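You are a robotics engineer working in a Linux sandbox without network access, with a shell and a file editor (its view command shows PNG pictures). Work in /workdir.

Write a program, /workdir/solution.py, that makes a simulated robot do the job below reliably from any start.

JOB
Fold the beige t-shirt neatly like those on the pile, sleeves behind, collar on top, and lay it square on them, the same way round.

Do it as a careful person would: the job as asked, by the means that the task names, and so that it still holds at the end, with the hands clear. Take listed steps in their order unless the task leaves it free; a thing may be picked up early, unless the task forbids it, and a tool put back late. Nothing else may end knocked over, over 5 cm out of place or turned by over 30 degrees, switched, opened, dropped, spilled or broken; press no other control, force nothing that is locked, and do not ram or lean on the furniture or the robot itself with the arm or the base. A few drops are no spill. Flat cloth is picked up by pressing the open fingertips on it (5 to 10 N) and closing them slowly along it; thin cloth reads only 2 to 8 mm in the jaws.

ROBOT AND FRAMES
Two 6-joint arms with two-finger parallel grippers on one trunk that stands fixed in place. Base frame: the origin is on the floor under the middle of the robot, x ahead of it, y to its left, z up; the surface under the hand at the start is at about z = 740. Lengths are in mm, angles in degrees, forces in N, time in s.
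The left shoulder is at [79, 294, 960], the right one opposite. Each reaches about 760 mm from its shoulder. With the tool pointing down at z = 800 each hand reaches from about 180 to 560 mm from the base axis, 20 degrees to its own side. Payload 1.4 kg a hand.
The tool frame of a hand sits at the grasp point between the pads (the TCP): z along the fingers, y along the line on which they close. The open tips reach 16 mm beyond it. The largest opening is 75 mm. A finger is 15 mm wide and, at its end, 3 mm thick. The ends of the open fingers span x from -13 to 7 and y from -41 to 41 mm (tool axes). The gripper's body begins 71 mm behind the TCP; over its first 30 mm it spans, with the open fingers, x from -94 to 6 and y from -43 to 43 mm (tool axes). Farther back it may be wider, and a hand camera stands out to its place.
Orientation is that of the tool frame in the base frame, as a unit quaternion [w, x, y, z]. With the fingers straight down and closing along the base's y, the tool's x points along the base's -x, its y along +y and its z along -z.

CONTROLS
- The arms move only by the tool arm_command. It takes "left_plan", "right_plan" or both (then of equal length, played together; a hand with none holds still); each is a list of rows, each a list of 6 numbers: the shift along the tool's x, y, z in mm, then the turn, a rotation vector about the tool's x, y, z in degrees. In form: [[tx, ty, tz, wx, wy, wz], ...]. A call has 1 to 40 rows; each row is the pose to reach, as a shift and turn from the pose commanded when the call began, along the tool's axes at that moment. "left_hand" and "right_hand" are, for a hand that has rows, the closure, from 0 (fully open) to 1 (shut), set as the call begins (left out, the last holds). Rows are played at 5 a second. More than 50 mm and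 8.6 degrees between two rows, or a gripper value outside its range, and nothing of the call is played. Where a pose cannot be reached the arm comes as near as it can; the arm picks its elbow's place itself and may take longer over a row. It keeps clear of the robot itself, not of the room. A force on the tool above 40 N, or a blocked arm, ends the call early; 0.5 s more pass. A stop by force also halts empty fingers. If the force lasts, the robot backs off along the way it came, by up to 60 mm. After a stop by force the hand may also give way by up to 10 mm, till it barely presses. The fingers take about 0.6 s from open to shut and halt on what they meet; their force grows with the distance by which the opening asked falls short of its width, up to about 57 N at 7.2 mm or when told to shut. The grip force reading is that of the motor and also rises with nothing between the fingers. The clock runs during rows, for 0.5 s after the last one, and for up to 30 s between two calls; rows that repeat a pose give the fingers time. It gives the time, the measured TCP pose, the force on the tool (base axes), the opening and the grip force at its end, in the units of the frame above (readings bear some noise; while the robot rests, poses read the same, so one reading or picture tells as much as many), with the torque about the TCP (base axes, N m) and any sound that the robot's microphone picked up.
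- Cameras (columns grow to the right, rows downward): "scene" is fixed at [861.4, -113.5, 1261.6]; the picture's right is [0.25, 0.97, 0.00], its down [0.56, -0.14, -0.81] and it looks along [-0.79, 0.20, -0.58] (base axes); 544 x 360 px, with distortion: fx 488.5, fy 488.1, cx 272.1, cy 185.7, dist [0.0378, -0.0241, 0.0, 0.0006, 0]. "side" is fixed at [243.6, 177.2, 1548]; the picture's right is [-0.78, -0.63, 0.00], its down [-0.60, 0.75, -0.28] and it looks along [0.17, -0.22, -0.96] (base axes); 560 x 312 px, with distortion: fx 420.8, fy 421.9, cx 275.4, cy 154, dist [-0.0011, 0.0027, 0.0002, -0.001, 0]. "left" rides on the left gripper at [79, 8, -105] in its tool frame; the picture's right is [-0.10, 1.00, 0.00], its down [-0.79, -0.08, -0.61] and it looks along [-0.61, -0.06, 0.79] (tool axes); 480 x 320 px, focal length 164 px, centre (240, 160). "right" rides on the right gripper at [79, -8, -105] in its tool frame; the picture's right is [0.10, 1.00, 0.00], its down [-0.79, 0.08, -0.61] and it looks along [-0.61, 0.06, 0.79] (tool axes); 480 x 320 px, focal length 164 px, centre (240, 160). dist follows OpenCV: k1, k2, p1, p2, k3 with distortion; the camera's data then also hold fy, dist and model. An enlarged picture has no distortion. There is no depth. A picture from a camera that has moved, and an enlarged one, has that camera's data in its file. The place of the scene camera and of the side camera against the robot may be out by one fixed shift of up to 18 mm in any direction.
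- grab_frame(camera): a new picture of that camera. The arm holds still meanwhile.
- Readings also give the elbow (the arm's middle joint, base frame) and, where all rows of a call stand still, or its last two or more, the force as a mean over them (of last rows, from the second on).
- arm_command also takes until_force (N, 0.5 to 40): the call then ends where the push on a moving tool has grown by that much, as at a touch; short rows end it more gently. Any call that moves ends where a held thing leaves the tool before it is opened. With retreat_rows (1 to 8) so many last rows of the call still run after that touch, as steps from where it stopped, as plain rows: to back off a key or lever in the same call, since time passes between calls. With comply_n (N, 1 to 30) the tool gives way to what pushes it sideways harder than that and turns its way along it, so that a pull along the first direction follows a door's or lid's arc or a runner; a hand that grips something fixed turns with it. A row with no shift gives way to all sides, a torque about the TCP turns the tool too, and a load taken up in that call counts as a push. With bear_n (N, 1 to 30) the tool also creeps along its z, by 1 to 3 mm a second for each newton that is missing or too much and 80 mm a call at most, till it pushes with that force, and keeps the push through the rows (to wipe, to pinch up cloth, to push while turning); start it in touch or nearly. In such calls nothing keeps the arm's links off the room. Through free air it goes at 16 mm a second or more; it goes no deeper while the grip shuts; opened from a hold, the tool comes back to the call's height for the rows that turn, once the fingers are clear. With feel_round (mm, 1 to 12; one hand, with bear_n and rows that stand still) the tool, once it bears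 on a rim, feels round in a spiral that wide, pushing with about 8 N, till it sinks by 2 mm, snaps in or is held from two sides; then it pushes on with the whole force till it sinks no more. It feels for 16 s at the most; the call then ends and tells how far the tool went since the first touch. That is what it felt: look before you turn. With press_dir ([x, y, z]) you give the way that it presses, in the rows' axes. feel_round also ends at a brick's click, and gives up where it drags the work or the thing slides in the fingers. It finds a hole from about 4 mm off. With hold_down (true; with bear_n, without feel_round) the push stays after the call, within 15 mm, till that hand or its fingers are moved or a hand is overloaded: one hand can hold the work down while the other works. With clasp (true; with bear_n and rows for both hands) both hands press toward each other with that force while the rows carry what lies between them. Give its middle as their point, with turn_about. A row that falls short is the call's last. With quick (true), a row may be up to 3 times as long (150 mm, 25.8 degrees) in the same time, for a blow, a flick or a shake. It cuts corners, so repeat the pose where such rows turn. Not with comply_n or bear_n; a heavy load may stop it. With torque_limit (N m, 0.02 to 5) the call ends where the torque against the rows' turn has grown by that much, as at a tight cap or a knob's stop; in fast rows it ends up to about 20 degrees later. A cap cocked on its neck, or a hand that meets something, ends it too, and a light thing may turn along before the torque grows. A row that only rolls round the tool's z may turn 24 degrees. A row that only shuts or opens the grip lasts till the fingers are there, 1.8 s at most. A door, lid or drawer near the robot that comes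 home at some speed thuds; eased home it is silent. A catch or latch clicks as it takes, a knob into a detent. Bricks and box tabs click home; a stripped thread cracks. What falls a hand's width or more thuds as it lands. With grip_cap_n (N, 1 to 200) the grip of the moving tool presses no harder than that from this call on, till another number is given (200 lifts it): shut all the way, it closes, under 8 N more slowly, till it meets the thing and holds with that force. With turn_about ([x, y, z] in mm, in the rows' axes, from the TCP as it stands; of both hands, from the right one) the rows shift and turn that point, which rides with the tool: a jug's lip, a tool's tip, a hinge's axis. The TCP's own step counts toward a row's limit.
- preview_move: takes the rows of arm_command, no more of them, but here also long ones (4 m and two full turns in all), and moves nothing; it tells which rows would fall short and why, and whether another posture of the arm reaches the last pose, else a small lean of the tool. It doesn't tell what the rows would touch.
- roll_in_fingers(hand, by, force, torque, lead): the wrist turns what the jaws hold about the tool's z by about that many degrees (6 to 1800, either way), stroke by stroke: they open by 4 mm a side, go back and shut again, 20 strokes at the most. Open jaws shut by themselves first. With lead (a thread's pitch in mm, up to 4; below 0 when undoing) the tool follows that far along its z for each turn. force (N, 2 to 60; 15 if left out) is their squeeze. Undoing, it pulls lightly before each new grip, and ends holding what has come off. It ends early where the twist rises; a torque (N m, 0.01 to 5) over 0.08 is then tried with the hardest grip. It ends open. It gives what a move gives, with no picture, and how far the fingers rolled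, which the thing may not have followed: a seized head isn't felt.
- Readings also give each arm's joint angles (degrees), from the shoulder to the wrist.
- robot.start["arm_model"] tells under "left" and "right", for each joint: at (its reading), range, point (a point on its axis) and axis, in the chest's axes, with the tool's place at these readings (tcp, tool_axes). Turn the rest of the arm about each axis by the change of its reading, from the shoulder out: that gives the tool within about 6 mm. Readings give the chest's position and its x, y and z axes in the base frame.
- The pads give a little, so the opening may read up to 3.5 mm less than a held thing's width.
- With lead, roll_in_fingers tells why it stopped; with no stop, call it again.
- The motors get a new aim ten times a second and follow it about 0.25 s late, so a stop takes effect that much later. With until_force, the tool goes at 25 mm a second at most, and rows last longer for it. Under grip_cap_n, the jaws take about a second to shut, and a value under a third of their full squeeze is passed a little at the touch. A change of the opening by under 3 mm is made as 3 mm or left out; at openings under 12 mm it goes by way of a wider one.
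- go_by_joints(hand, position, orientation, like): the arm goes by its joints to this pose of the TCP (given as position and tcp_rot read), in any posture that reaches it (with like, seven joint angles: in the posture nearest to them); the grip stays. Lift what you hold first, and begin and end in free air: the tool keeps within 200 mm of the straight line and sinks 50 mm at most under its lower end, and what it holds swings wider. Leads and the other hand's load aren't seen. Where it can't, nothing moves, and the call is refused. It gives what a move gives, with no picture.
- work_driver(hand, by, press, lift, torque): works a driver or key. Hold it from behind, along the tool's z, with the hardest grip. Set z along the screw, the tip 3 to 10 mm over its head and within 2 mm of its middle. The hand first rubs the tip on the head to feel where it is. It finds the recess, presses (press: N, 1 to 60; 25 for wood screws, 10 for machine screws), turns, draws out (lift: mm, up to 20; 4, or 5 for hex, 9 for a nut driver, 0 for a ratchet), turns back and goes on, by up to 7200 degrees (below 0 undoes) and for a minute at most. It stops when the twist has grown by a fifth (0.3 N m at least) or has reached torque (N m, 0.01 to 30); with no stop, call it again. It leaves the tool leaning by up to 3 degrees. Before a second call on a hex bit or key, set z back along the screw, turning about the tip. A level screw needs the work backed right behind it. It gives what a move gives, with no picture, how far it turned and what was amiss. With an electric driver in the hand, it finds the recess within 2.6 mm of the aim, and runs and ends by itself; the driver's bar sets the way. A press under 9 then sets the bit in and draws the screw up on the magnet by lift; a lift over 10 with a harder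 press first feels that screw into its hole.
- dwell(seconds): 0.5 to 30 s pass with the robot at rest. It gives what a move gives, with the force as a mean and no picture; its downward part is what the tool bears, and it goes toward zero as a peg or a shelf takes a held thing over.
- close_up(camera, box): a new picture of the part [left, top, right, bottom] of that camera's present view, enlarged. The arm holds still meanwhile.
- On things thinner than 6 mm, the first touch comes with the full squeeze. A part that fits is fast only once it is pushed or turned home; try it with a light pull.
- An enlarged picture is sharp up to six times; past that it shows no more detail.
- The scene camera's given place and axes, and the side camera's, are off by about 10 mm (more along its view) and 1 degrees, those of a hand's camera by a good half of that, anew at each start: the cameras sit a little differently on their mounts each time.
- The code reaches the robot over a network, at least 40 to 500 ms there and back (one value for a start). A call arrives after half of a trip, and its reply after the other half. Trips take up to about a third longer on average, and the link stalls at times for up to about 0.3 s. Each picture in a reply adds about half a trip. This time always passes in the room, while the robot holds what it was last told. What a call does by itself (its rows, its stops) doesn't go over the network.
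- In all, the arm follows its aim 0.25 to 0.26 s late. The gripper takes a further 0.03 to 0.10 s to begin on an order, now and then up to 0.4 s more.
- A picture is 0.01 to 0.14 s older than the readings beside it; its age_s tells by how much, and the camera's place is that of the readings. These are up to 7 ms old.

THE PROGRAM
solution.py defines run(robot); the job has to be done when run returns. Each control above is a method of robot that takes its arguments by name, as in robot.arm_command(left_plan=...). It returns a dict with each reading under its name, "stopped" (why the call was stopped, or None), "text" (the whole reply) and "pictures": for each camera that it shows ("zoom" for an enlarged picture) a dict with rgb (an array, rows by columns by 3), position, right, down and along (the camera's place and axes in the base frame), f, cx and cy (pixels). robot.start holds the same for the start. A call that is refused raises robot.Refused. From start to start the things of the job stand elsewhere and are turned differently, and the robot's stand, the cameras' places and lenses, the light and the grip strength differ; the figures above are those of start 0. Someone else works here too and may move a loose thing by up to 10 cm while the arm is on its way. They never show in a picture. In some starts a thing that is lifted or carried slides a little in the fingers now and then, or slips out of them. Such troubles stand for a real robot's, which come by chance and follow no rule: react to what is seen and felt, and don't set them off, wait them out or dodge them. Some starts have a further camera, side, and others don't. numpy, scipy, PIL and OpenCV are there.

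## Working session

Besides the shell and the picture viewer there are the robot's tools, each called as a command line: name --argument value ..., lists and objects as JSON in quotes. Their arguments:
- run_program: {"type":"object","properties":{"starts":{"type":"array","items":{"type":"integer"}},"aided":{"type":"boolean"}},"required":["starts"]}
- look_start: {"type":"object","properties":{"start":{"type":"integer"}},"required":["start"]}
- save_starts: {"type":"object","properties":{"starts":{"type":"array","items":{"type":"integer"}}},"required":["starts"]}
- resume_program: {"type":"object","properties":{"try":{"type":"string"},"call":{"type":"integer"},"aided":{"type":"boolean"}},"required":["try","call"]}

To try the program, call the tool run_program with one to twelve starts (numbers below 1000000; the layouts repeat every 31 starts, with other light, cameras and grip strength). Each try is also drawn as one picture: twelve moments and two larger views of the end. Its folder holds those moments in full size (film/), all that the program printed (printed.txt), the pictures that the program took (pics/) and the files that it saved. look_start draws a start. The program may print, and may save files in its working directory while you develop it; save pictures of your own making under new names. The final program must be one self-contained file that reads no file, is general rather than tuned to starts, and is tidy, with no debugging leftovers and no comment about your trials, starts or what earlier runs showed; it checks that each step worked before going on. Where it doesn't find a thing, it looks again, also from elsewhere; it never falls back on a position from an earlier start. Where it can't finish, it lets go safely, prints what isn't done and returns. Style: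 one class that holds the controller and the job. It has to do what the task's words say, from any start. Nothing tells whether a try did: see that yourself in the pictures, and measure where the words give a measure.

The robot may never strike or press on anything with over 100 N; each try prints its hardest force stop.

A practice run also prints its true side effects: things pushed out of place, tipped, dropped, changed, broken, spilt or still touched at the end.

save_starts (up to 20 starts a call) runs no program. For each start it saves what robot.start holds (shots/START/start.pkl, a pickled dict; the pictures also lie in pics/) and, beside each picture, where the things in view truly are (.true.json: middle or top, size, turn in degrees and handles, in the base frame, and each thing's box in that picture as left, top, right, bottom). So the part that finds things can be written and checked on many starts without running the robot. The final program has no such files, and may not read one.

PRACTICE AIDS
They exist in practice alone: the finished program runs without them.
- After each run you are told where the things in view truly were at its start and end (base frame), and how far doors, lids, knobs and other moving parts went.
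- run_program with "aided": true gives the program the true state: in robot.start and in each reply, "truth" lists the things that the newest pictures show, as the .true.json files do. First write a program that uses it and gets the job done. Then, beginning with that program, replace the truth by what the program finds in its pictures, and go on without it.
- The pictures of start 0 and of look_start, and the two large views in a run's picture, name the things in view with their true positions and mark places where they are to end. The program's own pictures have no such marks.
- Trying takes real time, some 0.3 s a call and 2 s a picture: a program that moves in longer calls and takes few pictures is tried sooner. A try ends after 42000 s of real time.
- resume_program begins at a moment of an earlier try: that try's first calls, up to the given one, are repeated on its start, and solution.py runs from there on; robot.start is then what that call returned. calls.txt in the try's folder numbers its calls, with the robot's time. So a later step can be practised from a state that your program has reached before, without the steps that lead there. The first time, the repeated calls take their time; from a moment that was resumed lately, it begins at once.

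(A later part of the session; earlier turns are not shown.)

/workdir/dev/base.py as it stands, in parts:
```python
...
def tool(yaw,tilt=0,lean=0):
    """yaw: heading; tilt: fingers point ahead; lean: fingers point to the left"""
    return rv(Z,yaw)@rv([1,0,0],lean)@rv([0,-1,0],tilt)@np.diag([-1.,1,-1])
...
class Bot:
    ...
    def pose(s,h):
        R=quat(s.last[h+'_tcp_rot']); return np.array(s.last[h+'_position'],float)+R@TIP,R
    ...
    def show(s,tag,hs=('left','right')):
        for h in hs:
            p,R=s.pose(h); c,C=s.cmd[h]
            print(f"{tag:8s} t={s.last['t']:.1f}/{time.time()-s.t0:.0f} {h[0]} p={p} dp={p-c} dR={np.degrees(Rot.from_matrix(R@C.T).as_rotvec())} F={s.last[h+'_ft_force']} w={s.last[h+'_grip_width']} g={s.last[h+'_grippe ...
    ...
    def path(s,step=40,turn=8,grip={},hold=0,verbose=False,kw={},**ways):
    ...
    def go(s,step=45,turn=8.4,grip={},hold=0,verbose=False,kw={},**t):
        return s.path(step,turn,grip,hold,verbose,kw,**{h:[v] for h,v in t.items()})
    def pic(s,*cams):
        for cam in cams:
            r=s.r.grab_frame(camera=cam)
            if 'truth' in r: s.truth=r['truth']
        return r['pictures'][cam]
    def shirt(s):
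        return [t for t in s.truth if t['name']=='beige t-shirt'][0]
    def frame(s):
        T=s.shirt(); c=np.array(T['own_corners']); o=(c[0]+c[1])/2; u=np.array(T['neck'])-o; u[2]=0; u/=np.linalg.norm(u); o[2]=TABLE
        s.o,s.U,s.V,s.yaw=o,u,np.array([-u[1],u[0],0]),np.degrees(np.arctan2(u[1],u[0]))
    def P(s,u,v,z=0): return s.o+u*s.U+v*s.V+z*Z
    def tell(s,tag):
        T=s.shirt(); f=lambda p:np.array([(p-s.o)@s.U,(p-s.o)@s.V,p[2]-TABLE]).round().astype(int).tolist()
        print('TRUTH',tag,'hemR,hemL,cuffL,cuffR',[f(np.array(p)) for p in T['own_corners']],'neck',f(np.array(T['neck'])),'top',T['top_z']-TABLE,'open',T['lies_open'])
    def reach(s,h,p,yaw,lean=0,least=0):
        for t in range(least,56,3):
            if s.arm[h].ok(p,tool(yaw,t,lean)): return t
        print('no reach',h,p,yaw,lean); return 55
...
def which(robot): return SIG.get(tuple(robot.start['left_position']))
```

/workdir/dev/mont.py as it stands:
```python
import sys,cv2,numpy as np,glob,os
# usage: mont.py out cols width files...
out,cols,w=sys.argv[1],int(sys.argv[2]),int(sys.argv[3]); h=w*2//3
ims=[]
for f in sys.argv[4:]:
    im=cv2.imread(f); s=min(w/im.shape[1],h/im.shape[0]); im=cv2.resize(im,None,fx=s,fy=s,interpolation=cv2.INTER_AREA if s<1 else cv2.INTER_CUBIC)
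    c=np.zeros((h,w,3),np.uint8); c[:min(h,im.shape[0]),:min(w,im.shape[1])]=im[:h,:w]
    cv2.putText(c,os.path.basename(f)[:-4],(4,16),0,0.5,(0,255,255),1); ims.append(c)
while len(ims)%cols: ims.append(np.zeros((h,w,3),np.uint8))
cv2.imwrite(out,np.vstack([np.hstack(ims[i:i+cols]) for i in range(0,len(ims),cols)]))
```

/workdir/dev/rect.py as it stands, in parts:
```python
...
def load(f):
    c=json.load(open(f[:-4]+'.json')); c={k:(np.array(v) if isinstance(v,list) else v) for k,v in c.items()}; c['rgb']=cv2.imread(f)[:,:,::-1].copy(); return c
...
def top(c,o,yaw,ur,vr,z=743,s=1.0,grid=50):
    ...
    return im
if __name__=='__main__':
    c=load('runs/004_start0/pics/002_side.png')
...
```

run_program --starts '[0,24,12]' --aided true

```text
start 0: the program ran to its end; ended at 17 s after 15 calls; force stops 0; side effects: none; picture: runs/005_start0/film.png
truly, at the start (base frame, mm): beige t-shirt middle [494.0, 53.0, 742.0], its own corners (two of the hem, then the upper outer ends) [[315.0, -168.0, 742.0], [227.0, 153.0, 742.0], [538.0, 327.0, 743.0], [671.0, -160.0, 743.0]], the middle of its top edge [690.0, 107.0, 742.0], 100% lying open; side handle middle [444.0, 470.0, 762.0], turned -75.0 degrees; water pan middle [230.0, 458.0, 772.0], turned -75.0 degrees; lid knob middle [343.0, 499.0, 757.0], turned -75.0 degrees; handle rest middle [438.0, 494.0, 750.0], turned -75.0 degrees; side handle middle [431.0, 518.0, 762.0], turned -75.0 degrees; folded beige t-shirt middle [522.0, -326.0, 771.0], turned -80.0 degrees; folded beige t-shirt middle [523.0, -318.0, 750.0], turned -83.0 degrees
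truly, at the end (base frame, mm): beige t-shirt middle [489.0, 75.0, 745.0], its own corners (two of the hem, then the upper outer ends) [[300.0, -89.0, 747.0], [236.0, 147.0, 742.0], [544.0, 314.0, 742.0], [543.0, 53.0, 765.0]], the middle of its top edge [694.0, 93.0, 742.0], 77% lying open; folded beige t-shirt middle [522.0, -326.0, 771.0], turned -80.0 degrees; folded beige t-shirt middle [523.0, -318.0, 750.0], turned -83.0 degrees; lid knob middle [343.0, 499.0, 757.0], turned -75.0 degrees; side handle middle [444.0, 470.0, 762.0], turned -75.0 degrees; water pan middle [230.0, 458.0, 772.0], turned -75.0 degrees; side handle middle [431.0, 518.0, 762.0], turned -75.0 degrees; handle rest middle [438.0, 494.0, 750.0], turned -75.0 degrees; smoker lid middle [349.0, 646.0, 775.0], turned -75.0 degrees; fire door middle [148.0, 594.0, 784.0], turned -75.0 degrees
start 0
tilts 21 36
above    t=4.4/2 r p=[ 614.6 -143.9  777.2] dp=[3.4 0.8 7.2] dR=[ 0.6 -0.5 -0.5] F=[-9.6, -3.7, 0.6] w=36.0 g=0.1
press    t=5.6/6 r p=[ 618.1 -144.3  743.6] dp=[ 6.9  0.3 17.6] dR=[ 0.8 -1.1 -0.4] F=[-4.0, -1.4, 5.0] w=36.0 g=0.0
shut     t=7.3/20 r p=[ 618.4 -134.   744.8] dp=[11.9 -6.7 18.8] dR=[ 0.2 -2.1 -0.2] F=[0.6, -1.7, 3.5] w=2.2 g=56.6
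mid      t=9.8/39 r p=[571.  -15.6 823.7] dp=[ -4.   -3.  -11.9] dR=[-0.5  1.7  0.4] F=[2.4, 1.0, -0.2] w=2.2 g=57.0
TRUTH mid hemR,hemL,cuffL,cuffR [[2, -174, 8], [7, 158, 2], [348, 238, 2], [279, -124, 77]] neck [435, -15, 2] top 90.0 open 0.92
end      t=12.1/55 r p=[545.  101.5 761.2] dp=[ 1.3 -0.8  9.2] dR=[0.2 0.4 0.2] F=[-3.3, -3.9, 1.1] w=2.2 g=57.3
TRUTH end hemR,hemL,cuffL,cuffR [[6, -86, 7], [7, 158, 2], [348, 238, 2], [275, 0, 30]] neck [435, -15, 2] top 42.0 open 0.77
TRUTH done hemR,hemL,cuffL,cuffR [[6, -86, 7], [7, 158, 2], [348, 238, 2], [278, -13, 25]] neck [435, -15, 2] top 38.0 open 0.77
done     t=17.0/75 r p=[ 328.  -330.5  924.9] dp=[-2.  -0.5 -5.1] dR=[-0.6  1.   0.2] F=[1.1, 0.5, -1.5] w=37.1 g=0.0

start 24: the program ran to its end; ended at 15 s after 15 calls; force stops 0; side effects: none; picture: runs/005_start24/film.png
truly, at the start (base frame, mm): beige t-shirt middle [494.0, 53.0, 742.0], its own corners (two of the hem, then the upper outer ends) [[315.0, -168.0, 742.0], [227.0, 153.0, 742.0], [538.0, 327.0, 743.0], [671.0, -160.0, 743.0]], the middle of its top edge [690.0, 107.0, 742.0], 100% lying open; side handle middle [444.0, 470.0, 762.0], turned -75.0 degrees; water pan middle [230.0, 458.0, 772.0], turned -75.0 degrees; lid knob middle [343.0, 499.0, 757.0], turned -75.0 degrees; folded beige t-shirt middle [509.0, -355.0, 771.0], turned -81.0 degrees; folded beige t-shirt middle [510.0, -347.0, 750.0], turned -84.0 degrees; handle rest middle [438.0, 494.0, 750.0], turned -75.0 degrees; side handle middle [431.0, 518.0, 762.0], turned -75.0 degrees
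truly, at the end (base frame, mm): beige t-shirt middle [487.0, 60.0, 744.0], its own corners (two of the hem, then the upper outer ends) [[290.0, -46.0, 751.0], [233.0, 135.0, 742.0], [537.0, 314.0, 742.0], [559.0, -112.0, 741.0]], the middle of its top edge [688.0, 94.0, 742.0], 85% lying open; folded beige t-shirt middle [509.0, -355.0, 771.0], turned -81.0 degrees; folded beige t-shirt middle [510.0, -347.0, 750.0], turned -84.0 degrees; lid knob middle [343.0, 499.0, 757.0], turned -75.0 degrees; side handle middle [444.0, 470.0, 762.0], turned -75.0 degrees; water pan middle [230.0, 458.0, 772.0], turned -75.0 degrees; side handle middle [431.0, 518.0, 762.0], turned -75.0 degrees; handle rest middle [438.0, 494.0, 750.0], turned -75.0 degrees; smoker lid middle [349.0, 646.0, 775.0], turned -75.0 degrees
start 24
tilts 6 12
above    t=4.0/2 r p=[ 516.9 -101.9  771.3] dp=[-2.6 -0.6  1.3] dR=[ 0.7 -0.6  0.2] F=[-8.9, -3.5, 0.9] w=36.0 g=0.0
press    t=5.1/5 r p=[ 519.2 -101.4  741.6] dp=[-0.3 -0.1 15.6] dR=[ 0.6 -0.4  0.1] F=[-5.7, -2.5, 5.1] w=36.0 g=0.0
shut     t=6.8/17 r p=[519.8 -88.9 742.5] dp=[ 5.  -4.9 16.5] dR=[ 0.2 -0.9  0.1] F=[-6.8, -4.0, 3.3] w=2.1 g=54.4
mid      t=8.4/27 r p=[499.5 -33.7 780.6] dp=[-1.3 -0.9 -8.8] dR=[0.2 0.9 0.1] F=[8.4, 5.0, -1.2] w=2.1 g=54.5
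TRUTH mid hemR,hemL,cuffL,cuffR [[10, -97, 11], [1, 147, 2], [341, 240, 2], [276, -215, 1]] neck [430, -12, 2] top 50.0 open 0.91
end      t=10.1/40 r p=[485.2  16.9 753.7] dp=[-1.7 -1.4  1.7] dR=[0.1 0.6 0.3] F=[-5.6, -5.0, 0.7] w=2.1 g=53.7
TRUTH end hemR,hemL,cuffL,cuffR [[8, -42, 11], [1, 147, 2], [341, 240, 2], [251, -176, 1]] neck [429, -12, 2] top 27.0 open 0.84
TRUTH done hemR,hemL,cuffL,cuffR [[8, -42, 11], [1, 147, 2], [341, 240, 2], [250, -177, 1]] neck [429, -12, 2] top 28.0 open 0.85
done     t=14.6/52 r p=[ 335.1 -329.8  927.5] dp=[ 5.1  0.2 -2.5] dR=[-0.7 -0.3 -0.1] F=[0.6, 0.2, -0.8] w=37.1 g=0.1

start 12: the program ran to its end; ended at 14 s after 15 calls; force stops 0; side effects: none; picture: runs/005_start12/film.png
truly, at the start (base frame, mm): beige t-shirt middle [494.0, 53.0, 742.0], its own corners (two of the hem, then the upper outer ends) [[315.0, -168.0, 742.0], [227.0, 153.0, 742.0], [538.0, 327.0, 743.0], [671.0, -160.0, 743.0]], the middle of its top edge [690.0, 107.0, 742.0], 100% lying open; side handle middle [444.0, 470.0, 762.0], turned -75.0 degrees; water pan middle [230.0, 458.0, 772.0], turned -75.0 degrees; lid knob middle [343.0, 499.0, 757.0], turned -75.0 degrees; handle rest middle [438.0, 494.0, 750.0], turned -75.0 degrees; folded beige t-shirt middle [506.0, -359.0, 771.0], turned -71.0 degrees; side handle middle [431.0, 518.0, 762.0], turned -75.0 degrees; folded beige t-shirt middle [505.0, -349.0, 750.0], turned -74.0 degrees
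truly, at the end (base frame, mm): beige t-shirt middle [480.0, 52.0, 744.0], its own corners (two of the hem, then the upper outer ends) [[280.0, -45.0, 757.0], [220.0, 140.0, 742.0], [531.0, 317.0, 742.0], [615.0, -159.0, 742.0]], the middle of its top edge [680.0, 94.0, 742.0], 92% lying open; folded beige t-shirt middle [506.0, -359.0, 771.0], turned -71.0 degrees; folded beige t-shirt middle [505.0, -349.0, 750.0], turned -74.0 degrees; lid knob middle [343.0, 499.0, 757.0], turned -75.0 degrees; side handle middle [444.0, 470.0, 762.0], turned -75.0 degrees; water pan middle [230.0, 458.0, 772.0], turned -75.0 degrees; side handle middle [431.0, 518.0, 762.0], turned -75.0 degrees; handle rest middle [438.0, 494.0, 750.0], turned -75.0 degrees; smoker lid middle [349.0, 646.0, 775.0], turned -75.0 degrees; fire door middle [148.0, 594.0, 784.0], turned -75.0 degrees
start 12
tilts 0 0
above    t=3.5/2 r p=[ 328.2 -155.   771.8] dp=[-5.2 -2.8  1.8] dR=[0.  0.8 0. ] F=[-2.9, -2.7, 2.2] w=36.0 g=0.1
press    t=4.7/5 r p=[ 336.  -149.6  740.4] dp=[ 2.6  2.6 14.4] dR=[ 0.6 -0.3  0. ] F=[-0.4, -2.5, 10.0] w=35.9 g=0.0
shut     t=6.3/18 r p=[ 333.  -139.8  740.6] dp=[ 4.4 -5.  14.6] dR=[-0.1 -0.5 -0.1] F=[-1.9, -4.4, 9.4] w=2.2 g=50.9
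mid      t=7.9/29 r p=[314.7 -86.2 785.7] dp=[ 0.1 -2.5 -3.7] dR=[-0.2 -0.  -0.1] F=[-0.1, -1.0, -1.0] w=2.1 g=51.3
TRUTH mid hemR,hemL,cuffL,cuffR [[4, -96, 45], [-10, 156, 2], [336, 244, 2], [316, -254, 2]] neck [421, -10, 2] top 57.0 open 0.97
end      t=9.4/38 r p=[299.  -37.8 755.4] dp=[-1.6 -5.2  3.4] dR=[-0.4  0.2 -0.1] F=[-2.4, -3.7, 1.3] w=2.1 g=50.5
TRUTH end hemR,hemL,cuffL,cuffR [[1, -47, 16], [-10, 156, 2], [336, 244, 2], [292, -237, 2]] neck [421, -10, 2] top 27.0 open 0.91
TRUTH done hemR,hemL,cuffL,cuffR [[-1, -39, 17], [-10, 156, 2], [336, 244, 2], [292, -237, 2]] neck [421, -10, 2] top 26.0 open 0.92
done     t=13.4/50 r p=[ 329.1 -327.9  924.9] dp=[-0.9  2.1 -5.1] dR=[-0.5  0.6  0. ] F=[-3.1, 1.1, -2.3] w=37.0 g=0.0
```

```bash
cd /workdir; ls runs; for r in runs/*_start{0,24,12}; do [ -f $r/printed.txt ] && [ $r != runs/004_start0 ] && (echo $r; cat $r/printed.txt; ls $r/pics/*.png | xargs -n1 basename | tr '\n' ' '); done
```

```text
002_start1
004_start0
005_start0
005_start12
005_start24
runs/005_start0
start 0
tilts 21 36
above    t=4.4/2 r p=[ 614.6 -143.9  777.2] dp=[3.4 0.8 7.2] dR=[ 0.6 -0.5 -0.5] F=[-9.6, -3.7, 0.6] w=36.0 g=0.1
press    t=5.6/6 r p=[ 618.1 -144.3  743.6] dp=[ 6.9  0.3 17.6] dR=[ 0.8 -1.1 -0.4] F=[-4.0, -1.4, 5.0] w=36.0 g=0.0
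shut     t=7.3/20 r p=[ 618.4 -134.   744.8] dp=[11.9 -6.7 18.8] dR=[ 0.2 -2.1 -0.2] F=[0.6, -1.7, 3.5] w=2.2 g=56.6
mid      t=9.8/39 r p=[571.  -15.6 823.7] dp=[ -4.   -3.  -11.9] dR=[-0.5  1.7  0.4] F=[2.4, 1.0, -0.2] w=2.2 g=57.0
TRUTH mid hemR,hemL,cuffL,cuffR [[2, -174, 8], [7, 158, 2], [348, 238, 2], [279, -124, 77]] neck [435, -15, 2] top 90.0 open 0.92
end      t=12.1/55 r p=[545.  101.5 761.2] dp=[ 1.3 -0.8  9.2] dR=[0.2 0.4 0.2] F=[-3.3, -3.9, 1.1] w=2.2 g=57.3
TRUTH end hemR,hemL,cuffL,cuffR [[6, -86, 7], [7, 158, 2], [348, 238, 2], [275, 0, 30]] neck [435, -15, 2] top 42.0 open 0.77
TRUTH done hemR,hemL,cuffL,cuffR [[6, -86, 7], [7, 158, 2], [348, 238, 2], [278, -13, 25]] neck [435, -15, 2] top 38.0 open 0.77
done     t=17.0/75 r p=[ 328.  -330.5  924.9] dp=[-2.  -0.5 -5.1] dR=[-0.6  1.   0.2] F=[1.1, 0.5, -1.5] w=37.1 g=0.0
000_left.png 000_right.png 000_scene.png 000_side.png 005_right.png 007_right.png 009_side.png 012_right.png 013_side.png 016_right.png 018_side.png runs/005_start24
start 24
tilts 6 12
above    t=4.0/2 r p=[ 516.9 -101.9  771.3] dp=[-2.6 -0.6  1.3] dR=[ 0.7 -0.6  0.2] F=[-8.9, -3.5, 0.9] w=36.0 g=0.0
press    t=5.1/5 r p=[ 519.2 -101.4  741.6] dp=[-0.3 -0.1 15.6] dR=[ 0.6 -0.4  0.1] F=[-5.7, -2.5, 5.1] w=36.0 g=0.0
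shut     t=6.8/17 r p=[519.8 -88.9 742.5] dp=[ 5.  -4.9 16.5] dR=[ 0.2 -0.9  0.1] F=[-6.8, -4.0, 3.3] w=2.1 g=54.4
mid      t=8.4/27 r p=[499.5 -33.7 780.6] dp=[-1.3 -0.9 -8.8] dR=[0.2 0.9 0.1] F=[8.4, 5.0, -1.2] w=2.1 g=54.5
TRUTH mid hemR,hemL,cuffL,cuffR [[10, -97, 11], [1, 147, 2], [341, 240, 2], [276, -215, 1]] neck [430, -12, 2] top 50.0 open 0.91
end      t=10.1/40 r p=[485.2  16.9 753.7] dp=[-1.7 -1.4  1.7] dR=[0.1 0.6 0.3] F=[-5.6, -5.0, 0.7] w=2.1 g=53.7
TRUTH end hemR,hemL,cuffL,cuffR [[8, -42, 11], [1, 147, 2], [341, 240, 2], [251, -176, 1]] neck [429, -12, 2] top 27.0 open 0.84
TRUTH done hemR,hemL,cuffL,cuffR [[8, -42, 11], [1, 147, 2], [341, 240, 2], [250, -177, 1]] neck [429, -12, 2] top 28.0 open 0.85
done     t=14.6/52 r p=[ 335.1 -329.8  927.5] dp=[ 5.1  0.2 -2.5] dR=[-0.7 -0.3 -0.1] F=[0.6, 0.2, -0.8] w=37.1 g=0.1
000_left.png 000_right.png 000_scene.png 000_side.png 005_right.png 007_right.png 009_side.png 011_right.png 013_side.png 016_right.png 017_side.png runs/005_start12
start 12
tilts 0 0
above    t=3.5/2 r p=[ 328.2 -155.   771.8] dp=[-5.2 -2.8  1.8] dR=[0.  0.8 0. ] F=[-2.9, -2.7, 2.2] w=36.0 g=0.1
press    t=4.7/5 r p=[ 336.  -149.6  740.4] dp=[ 2.6  2.6 14.4] dR=[ 0.6 -0.3  0. ] F=[-0.4, -2.5, 10.0] w=35.9 g=0.0
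shut     t=6.3/18 r p=[ 333.  -139.8  740.6] dp=[ 4.4 -5.  14.6] dR=[-0.1 -0.5 -0.1] F=[-1.9, -4.4, 9.4] w=2.2 g=50.9
mid      t=7.9/29 r p=[314.7 -86.2 785.7] dp=[ 0.1 -2.5 -3.7] dR=[-0.2 -0.  -0.1] F=[-0.1, -1.0, -1.0] w=2.1 g=51.3
TRUTH mid hemR,hemL,cuffL,cuffR [[4, -96, 45], [-10, 156, 2], [336, 244, 2], [316, -254, 2]] neck [421, -10, 2] top 57.0 open 0.97
end      t=9.4/38 r p=[299.  -37.8 755.4] dp=[-1.6 -5.2  3.4] dR=[-0.4  0.2 -0.1] F=[-2.4, -3.7, 1.3] w=2.1 g=50.5
TRUTH end hemR,hemL,cuffL,cuffR [[1, -47, 16], [-10, 156, 2], [336, 244, 2], [292, -237, 2]] neck [421, -10, 2] top 27.0 open 0.91
TRUTH done hemR,hemL,cuffL,cuffR [[-1, -39, 17], [-10, 156, 2], [336, 244, 2], [292, -237, 2]] neck [421, -10, 2] top 26.0 open 0.92
done     t=13.4/50 r p=[ 329.1 -327.9  924.9] dp=[-0.9  2.1 -5.1] dR=[-0.5  0.6  0. ] F=[-3.1, 1.1, -2.3] w=37.0 g=0.0
000_left.png 000_right.png 000_scene.png 000_side.png 004_right.png 007_right.png 009_side.png 011_right.png 012_side.png 016_right.png 017_side.png 
```

```bash
cd /workdir; F=""; for s in 0 24 12; do P=runs/005_start$s/pics; F="$F $P/007_right.png $P/009_side.png $(ls $P/01*_side.png | tail -1) $P/016_right.png"; done; python3 dev/mont.py dev/a.png 4 450 $F
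```

```text
(no output)
```

View /workdir/dev/a.png

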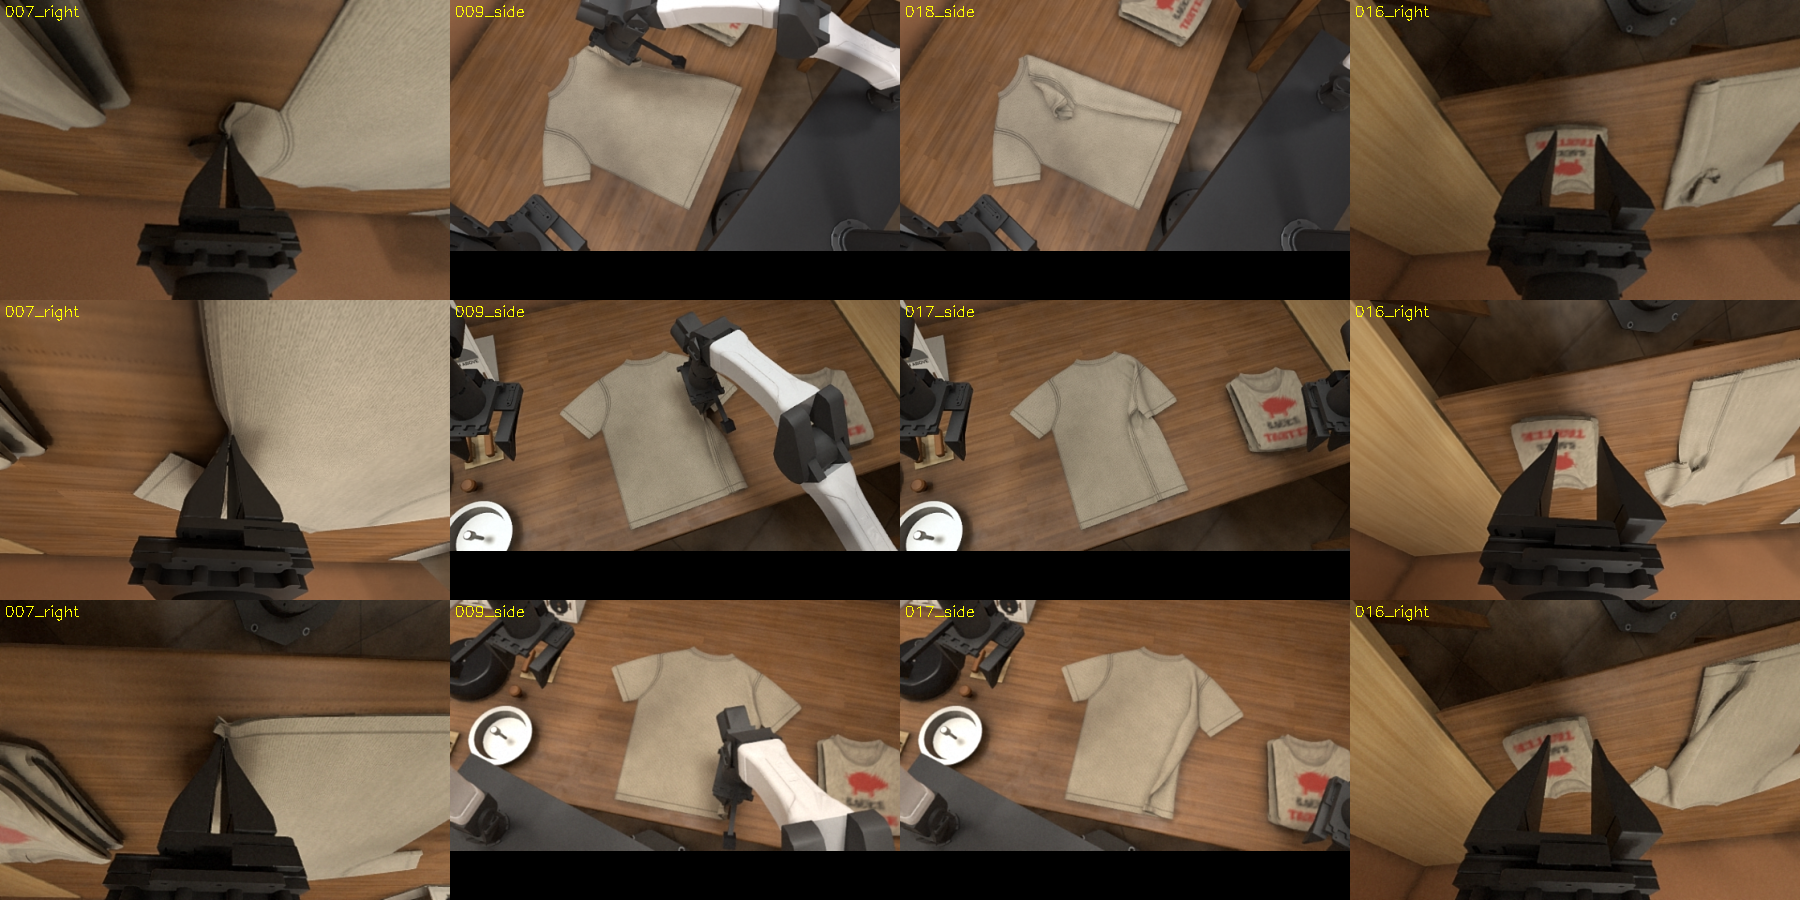

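```bash
cd /workdir; cat > dev/tops.py <<'E'
import sys; sys.path.insert(0,'/workdir/dev')
from rect import *
import os,re,glob
def origin(f):
    s=int(re.search(r'start(\d+)',f).group(1))%31
    for g in glob.glob(f'/workdir/shots/{s}/pics/*.true.json'):
        for t in json.load(open(g))['things']:
            if t['name']=='beige t-shirt': c=np.array(t['own_corners']); return (c[0]+c[1])/2
if __name__=='__main__':
    out,cols,sc=sys.argv[1],int(sys.argv[2]),float(sys.argv[3]); box=[int(x) for x in sys.argv[4].split(',')]
    ims=[]
    for f in sys.argv[5:]:
        im=top(load(f),origin(f),15.3,box[:2],box[2:],z=748,s=sc); cv2.putText(im,f.split('/')[-3][4:]+' '+os.path.basename(f)[:-4],(25,im.shape[0]-6),0,0.5,(0,255,255),1); ims.append(im)
    while len(ims)%cols: ims.append(ims[0]*0)
    cv2.imwrite(out,np.vstack([np.hstack(ims[i:i+cols]) for i in range(0,len(ims),cols)]))
E
python3 dev/tops.py dev/a.png 3 1.1 -50,470,-280,150 runs/005_start0/pics/018_side.png runs/005_start24/pics/017_side.png runs/005_start12/pics/017_side.png; python3 dev/mont.py dev/b.png 3 480 runs/005_start{0,24,12}/pics/00[45]_right.png runs/005_start{0,24,12}/pics/01[12]_right.png
```

```text
(no output)
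```

View /workdir/dev/a.png

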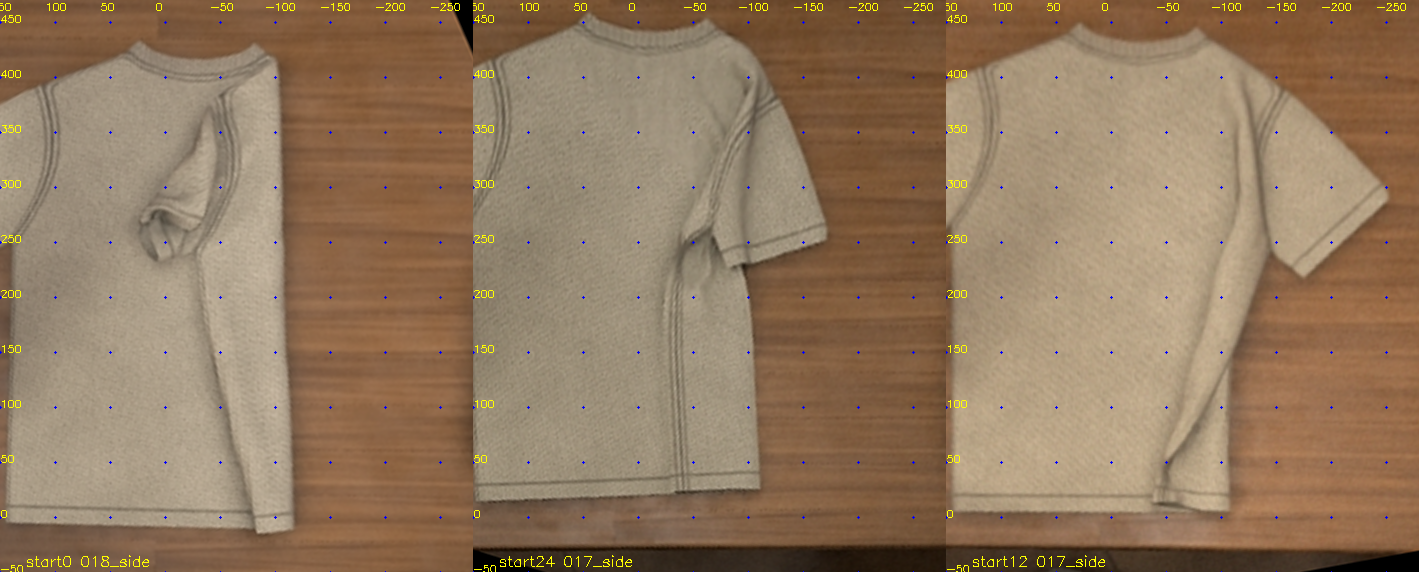

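View /workdir/dev/b.png

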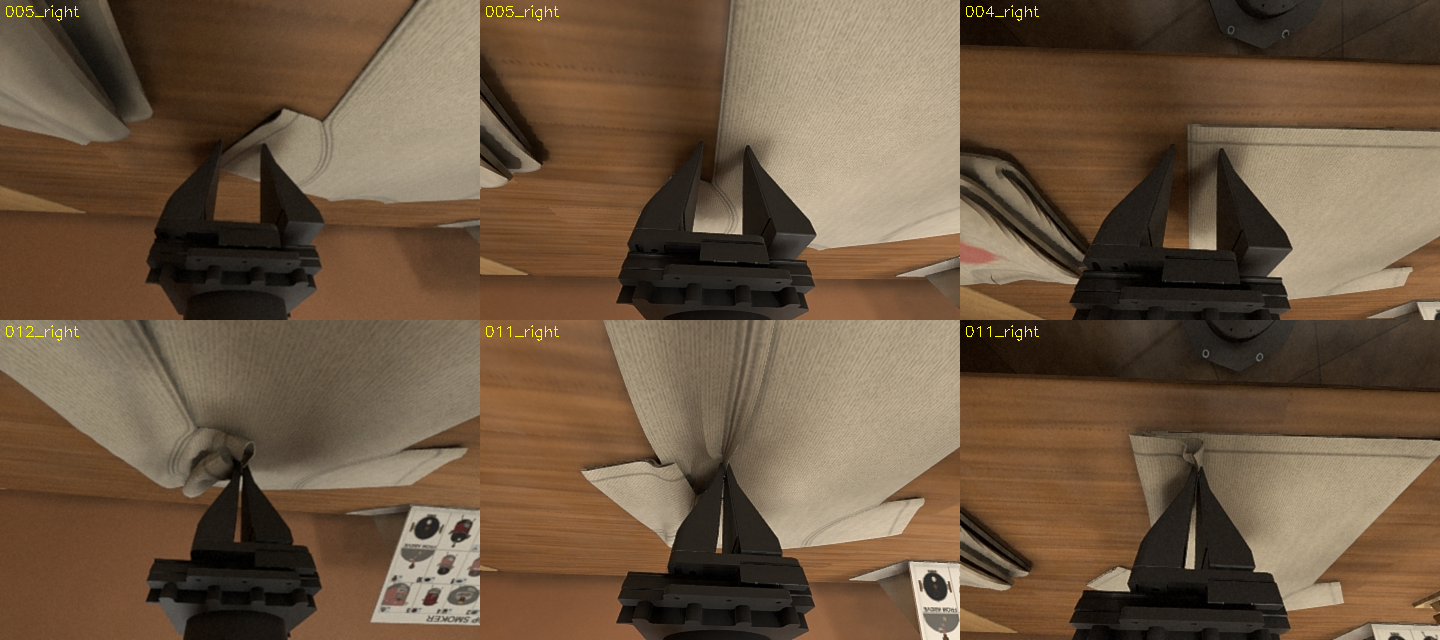

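```bash
cd /workdir; cat >> dev/base.py <<'E'
PARK={'right':([300,-380,930],tool(0)),'left':([300,380,930],tool(0))}
def orient(b,h,p,yaw,lean=0):
    return yaw,b.reach(h,p,yaw,lean),lean
def pinch(b,pts,op=30,press=14,pics=False):
    """pts: {hand:(point,(yaw,tilt,lean))}"""
    hs=list(pts)
    b.go(**{h:(p+35*Z,tool(*o)) for h,(p,o) in pts.items()},grip={h:1-op/75 for h in hs})
    cor={h:np.r_[(b.pose(h)[0]-b.cmd[h][0])[:2],0] for h in hs}
    b.go(**{h:(p-cor[h]-(press+o[1]*0.2)*Z,tool(*o)) for h,(p,o) in pts.items()},step=17); b.show('press',hs)
    if pics: b.pic(*hs)
    b.go(**{h:(None,None) for h in hs},grip={h:1.0 for h in hs},hold=2); b.show('shut',hs)
    if pics: b.pic(*hs)
def arc(p,e,o0,o1,height,n=8,zend=12):
    w=[]
    for k in np.linspace(0,1,n+1)[1:]:
        a=k*np.pi; s=(1-np.cos(a))/2
        w.append((p+(e-p)*s+Z*(height*np.sin(a)+zend*k),tool(*(np.array(o0)*(1-s)+np.array(o1)*s))))
    return w
def view(b,tag):
    b.tell(tag) if b.pic('side') else 0
def fold1(b,h,p,e,yaw0=0,yaw1=0,op=30,lean_end=0,hf=0.7,zend=12,pics=False):
    o0=orient(b,h,p,b.yaw+yaw0); o1=orient(b,h,e+zend*Z,b.yaw+yaw1,lean_end); print('orient',o0,o1)
    pinch(b,{h:(p,o0)},op,pics=pics)
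    d=e-p; r=np.linalg.norm(d)/2; d/=2*r
    b.path(**{h:arc(p,e,o0,o1,hf*r,zend=zend)},step=30); b.show('end',[h])
    if pics: b.pic(h)
    b.go(**{h:(None,None)},grip={h:0.6},hold=1)
    R=b.cmd[h][1]
    b.path(**{h:[(e+(zend+25)*Z-25*R[:,2],None),(e+(zend+70)*Z-60*R[:,2],None),PARK[h]]}); view(b,'done')
def flat(p): return np.array([p[0],p[1],TABLE],float)
E
cat > dev/e3.py <<'E'
def run(robot):
    b=Bot(robot); b.frame(); k=which(robot); print('start',k)
    b.go(**PARK); P=b.P
    for h,s in (('right',-1),('left',1)):
        def uv(p): return (np.array(p)-b.o)@b.U,(np.array(p)-b.o)@b.V
        c=uv(b.shirt()['neck'])[1]; du=uv(b.shirt()['neck'])[0]-434; c+=s*10
        cuff=lambda: flat(b.shirt()['own_corners'][3 if s<0 else 2])
        lean={0:0,24:0,12:0,4:30,8:30,9:0}[k]*s
        if k in(24,12,8):
            u={24:200,12:120,8:230}[k]
            fold1(b,h,P(u,c+s*150),P(u,c+s*26),lean_end=lean)
            c=uv(b.shirt()['neck'])[1]
            fold1(b,h,cuff()-12*b.U-s*3*b.V,P(330+du,c-s*58),lean_end=lean/2,pics=True,zend=15)
        else:
            sh=60 if k==9 else 0
            fold1(b,h,cuff()-12*b.U-s*3*b.V,P(330+du,c-s*58+s*sh),lean_end=lean,pics=True,hf=1.3 if sh else 0.7,zend=15)
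E
cat dev/base.py dev/e3.py > solution.py
```

```text
(no output)
```

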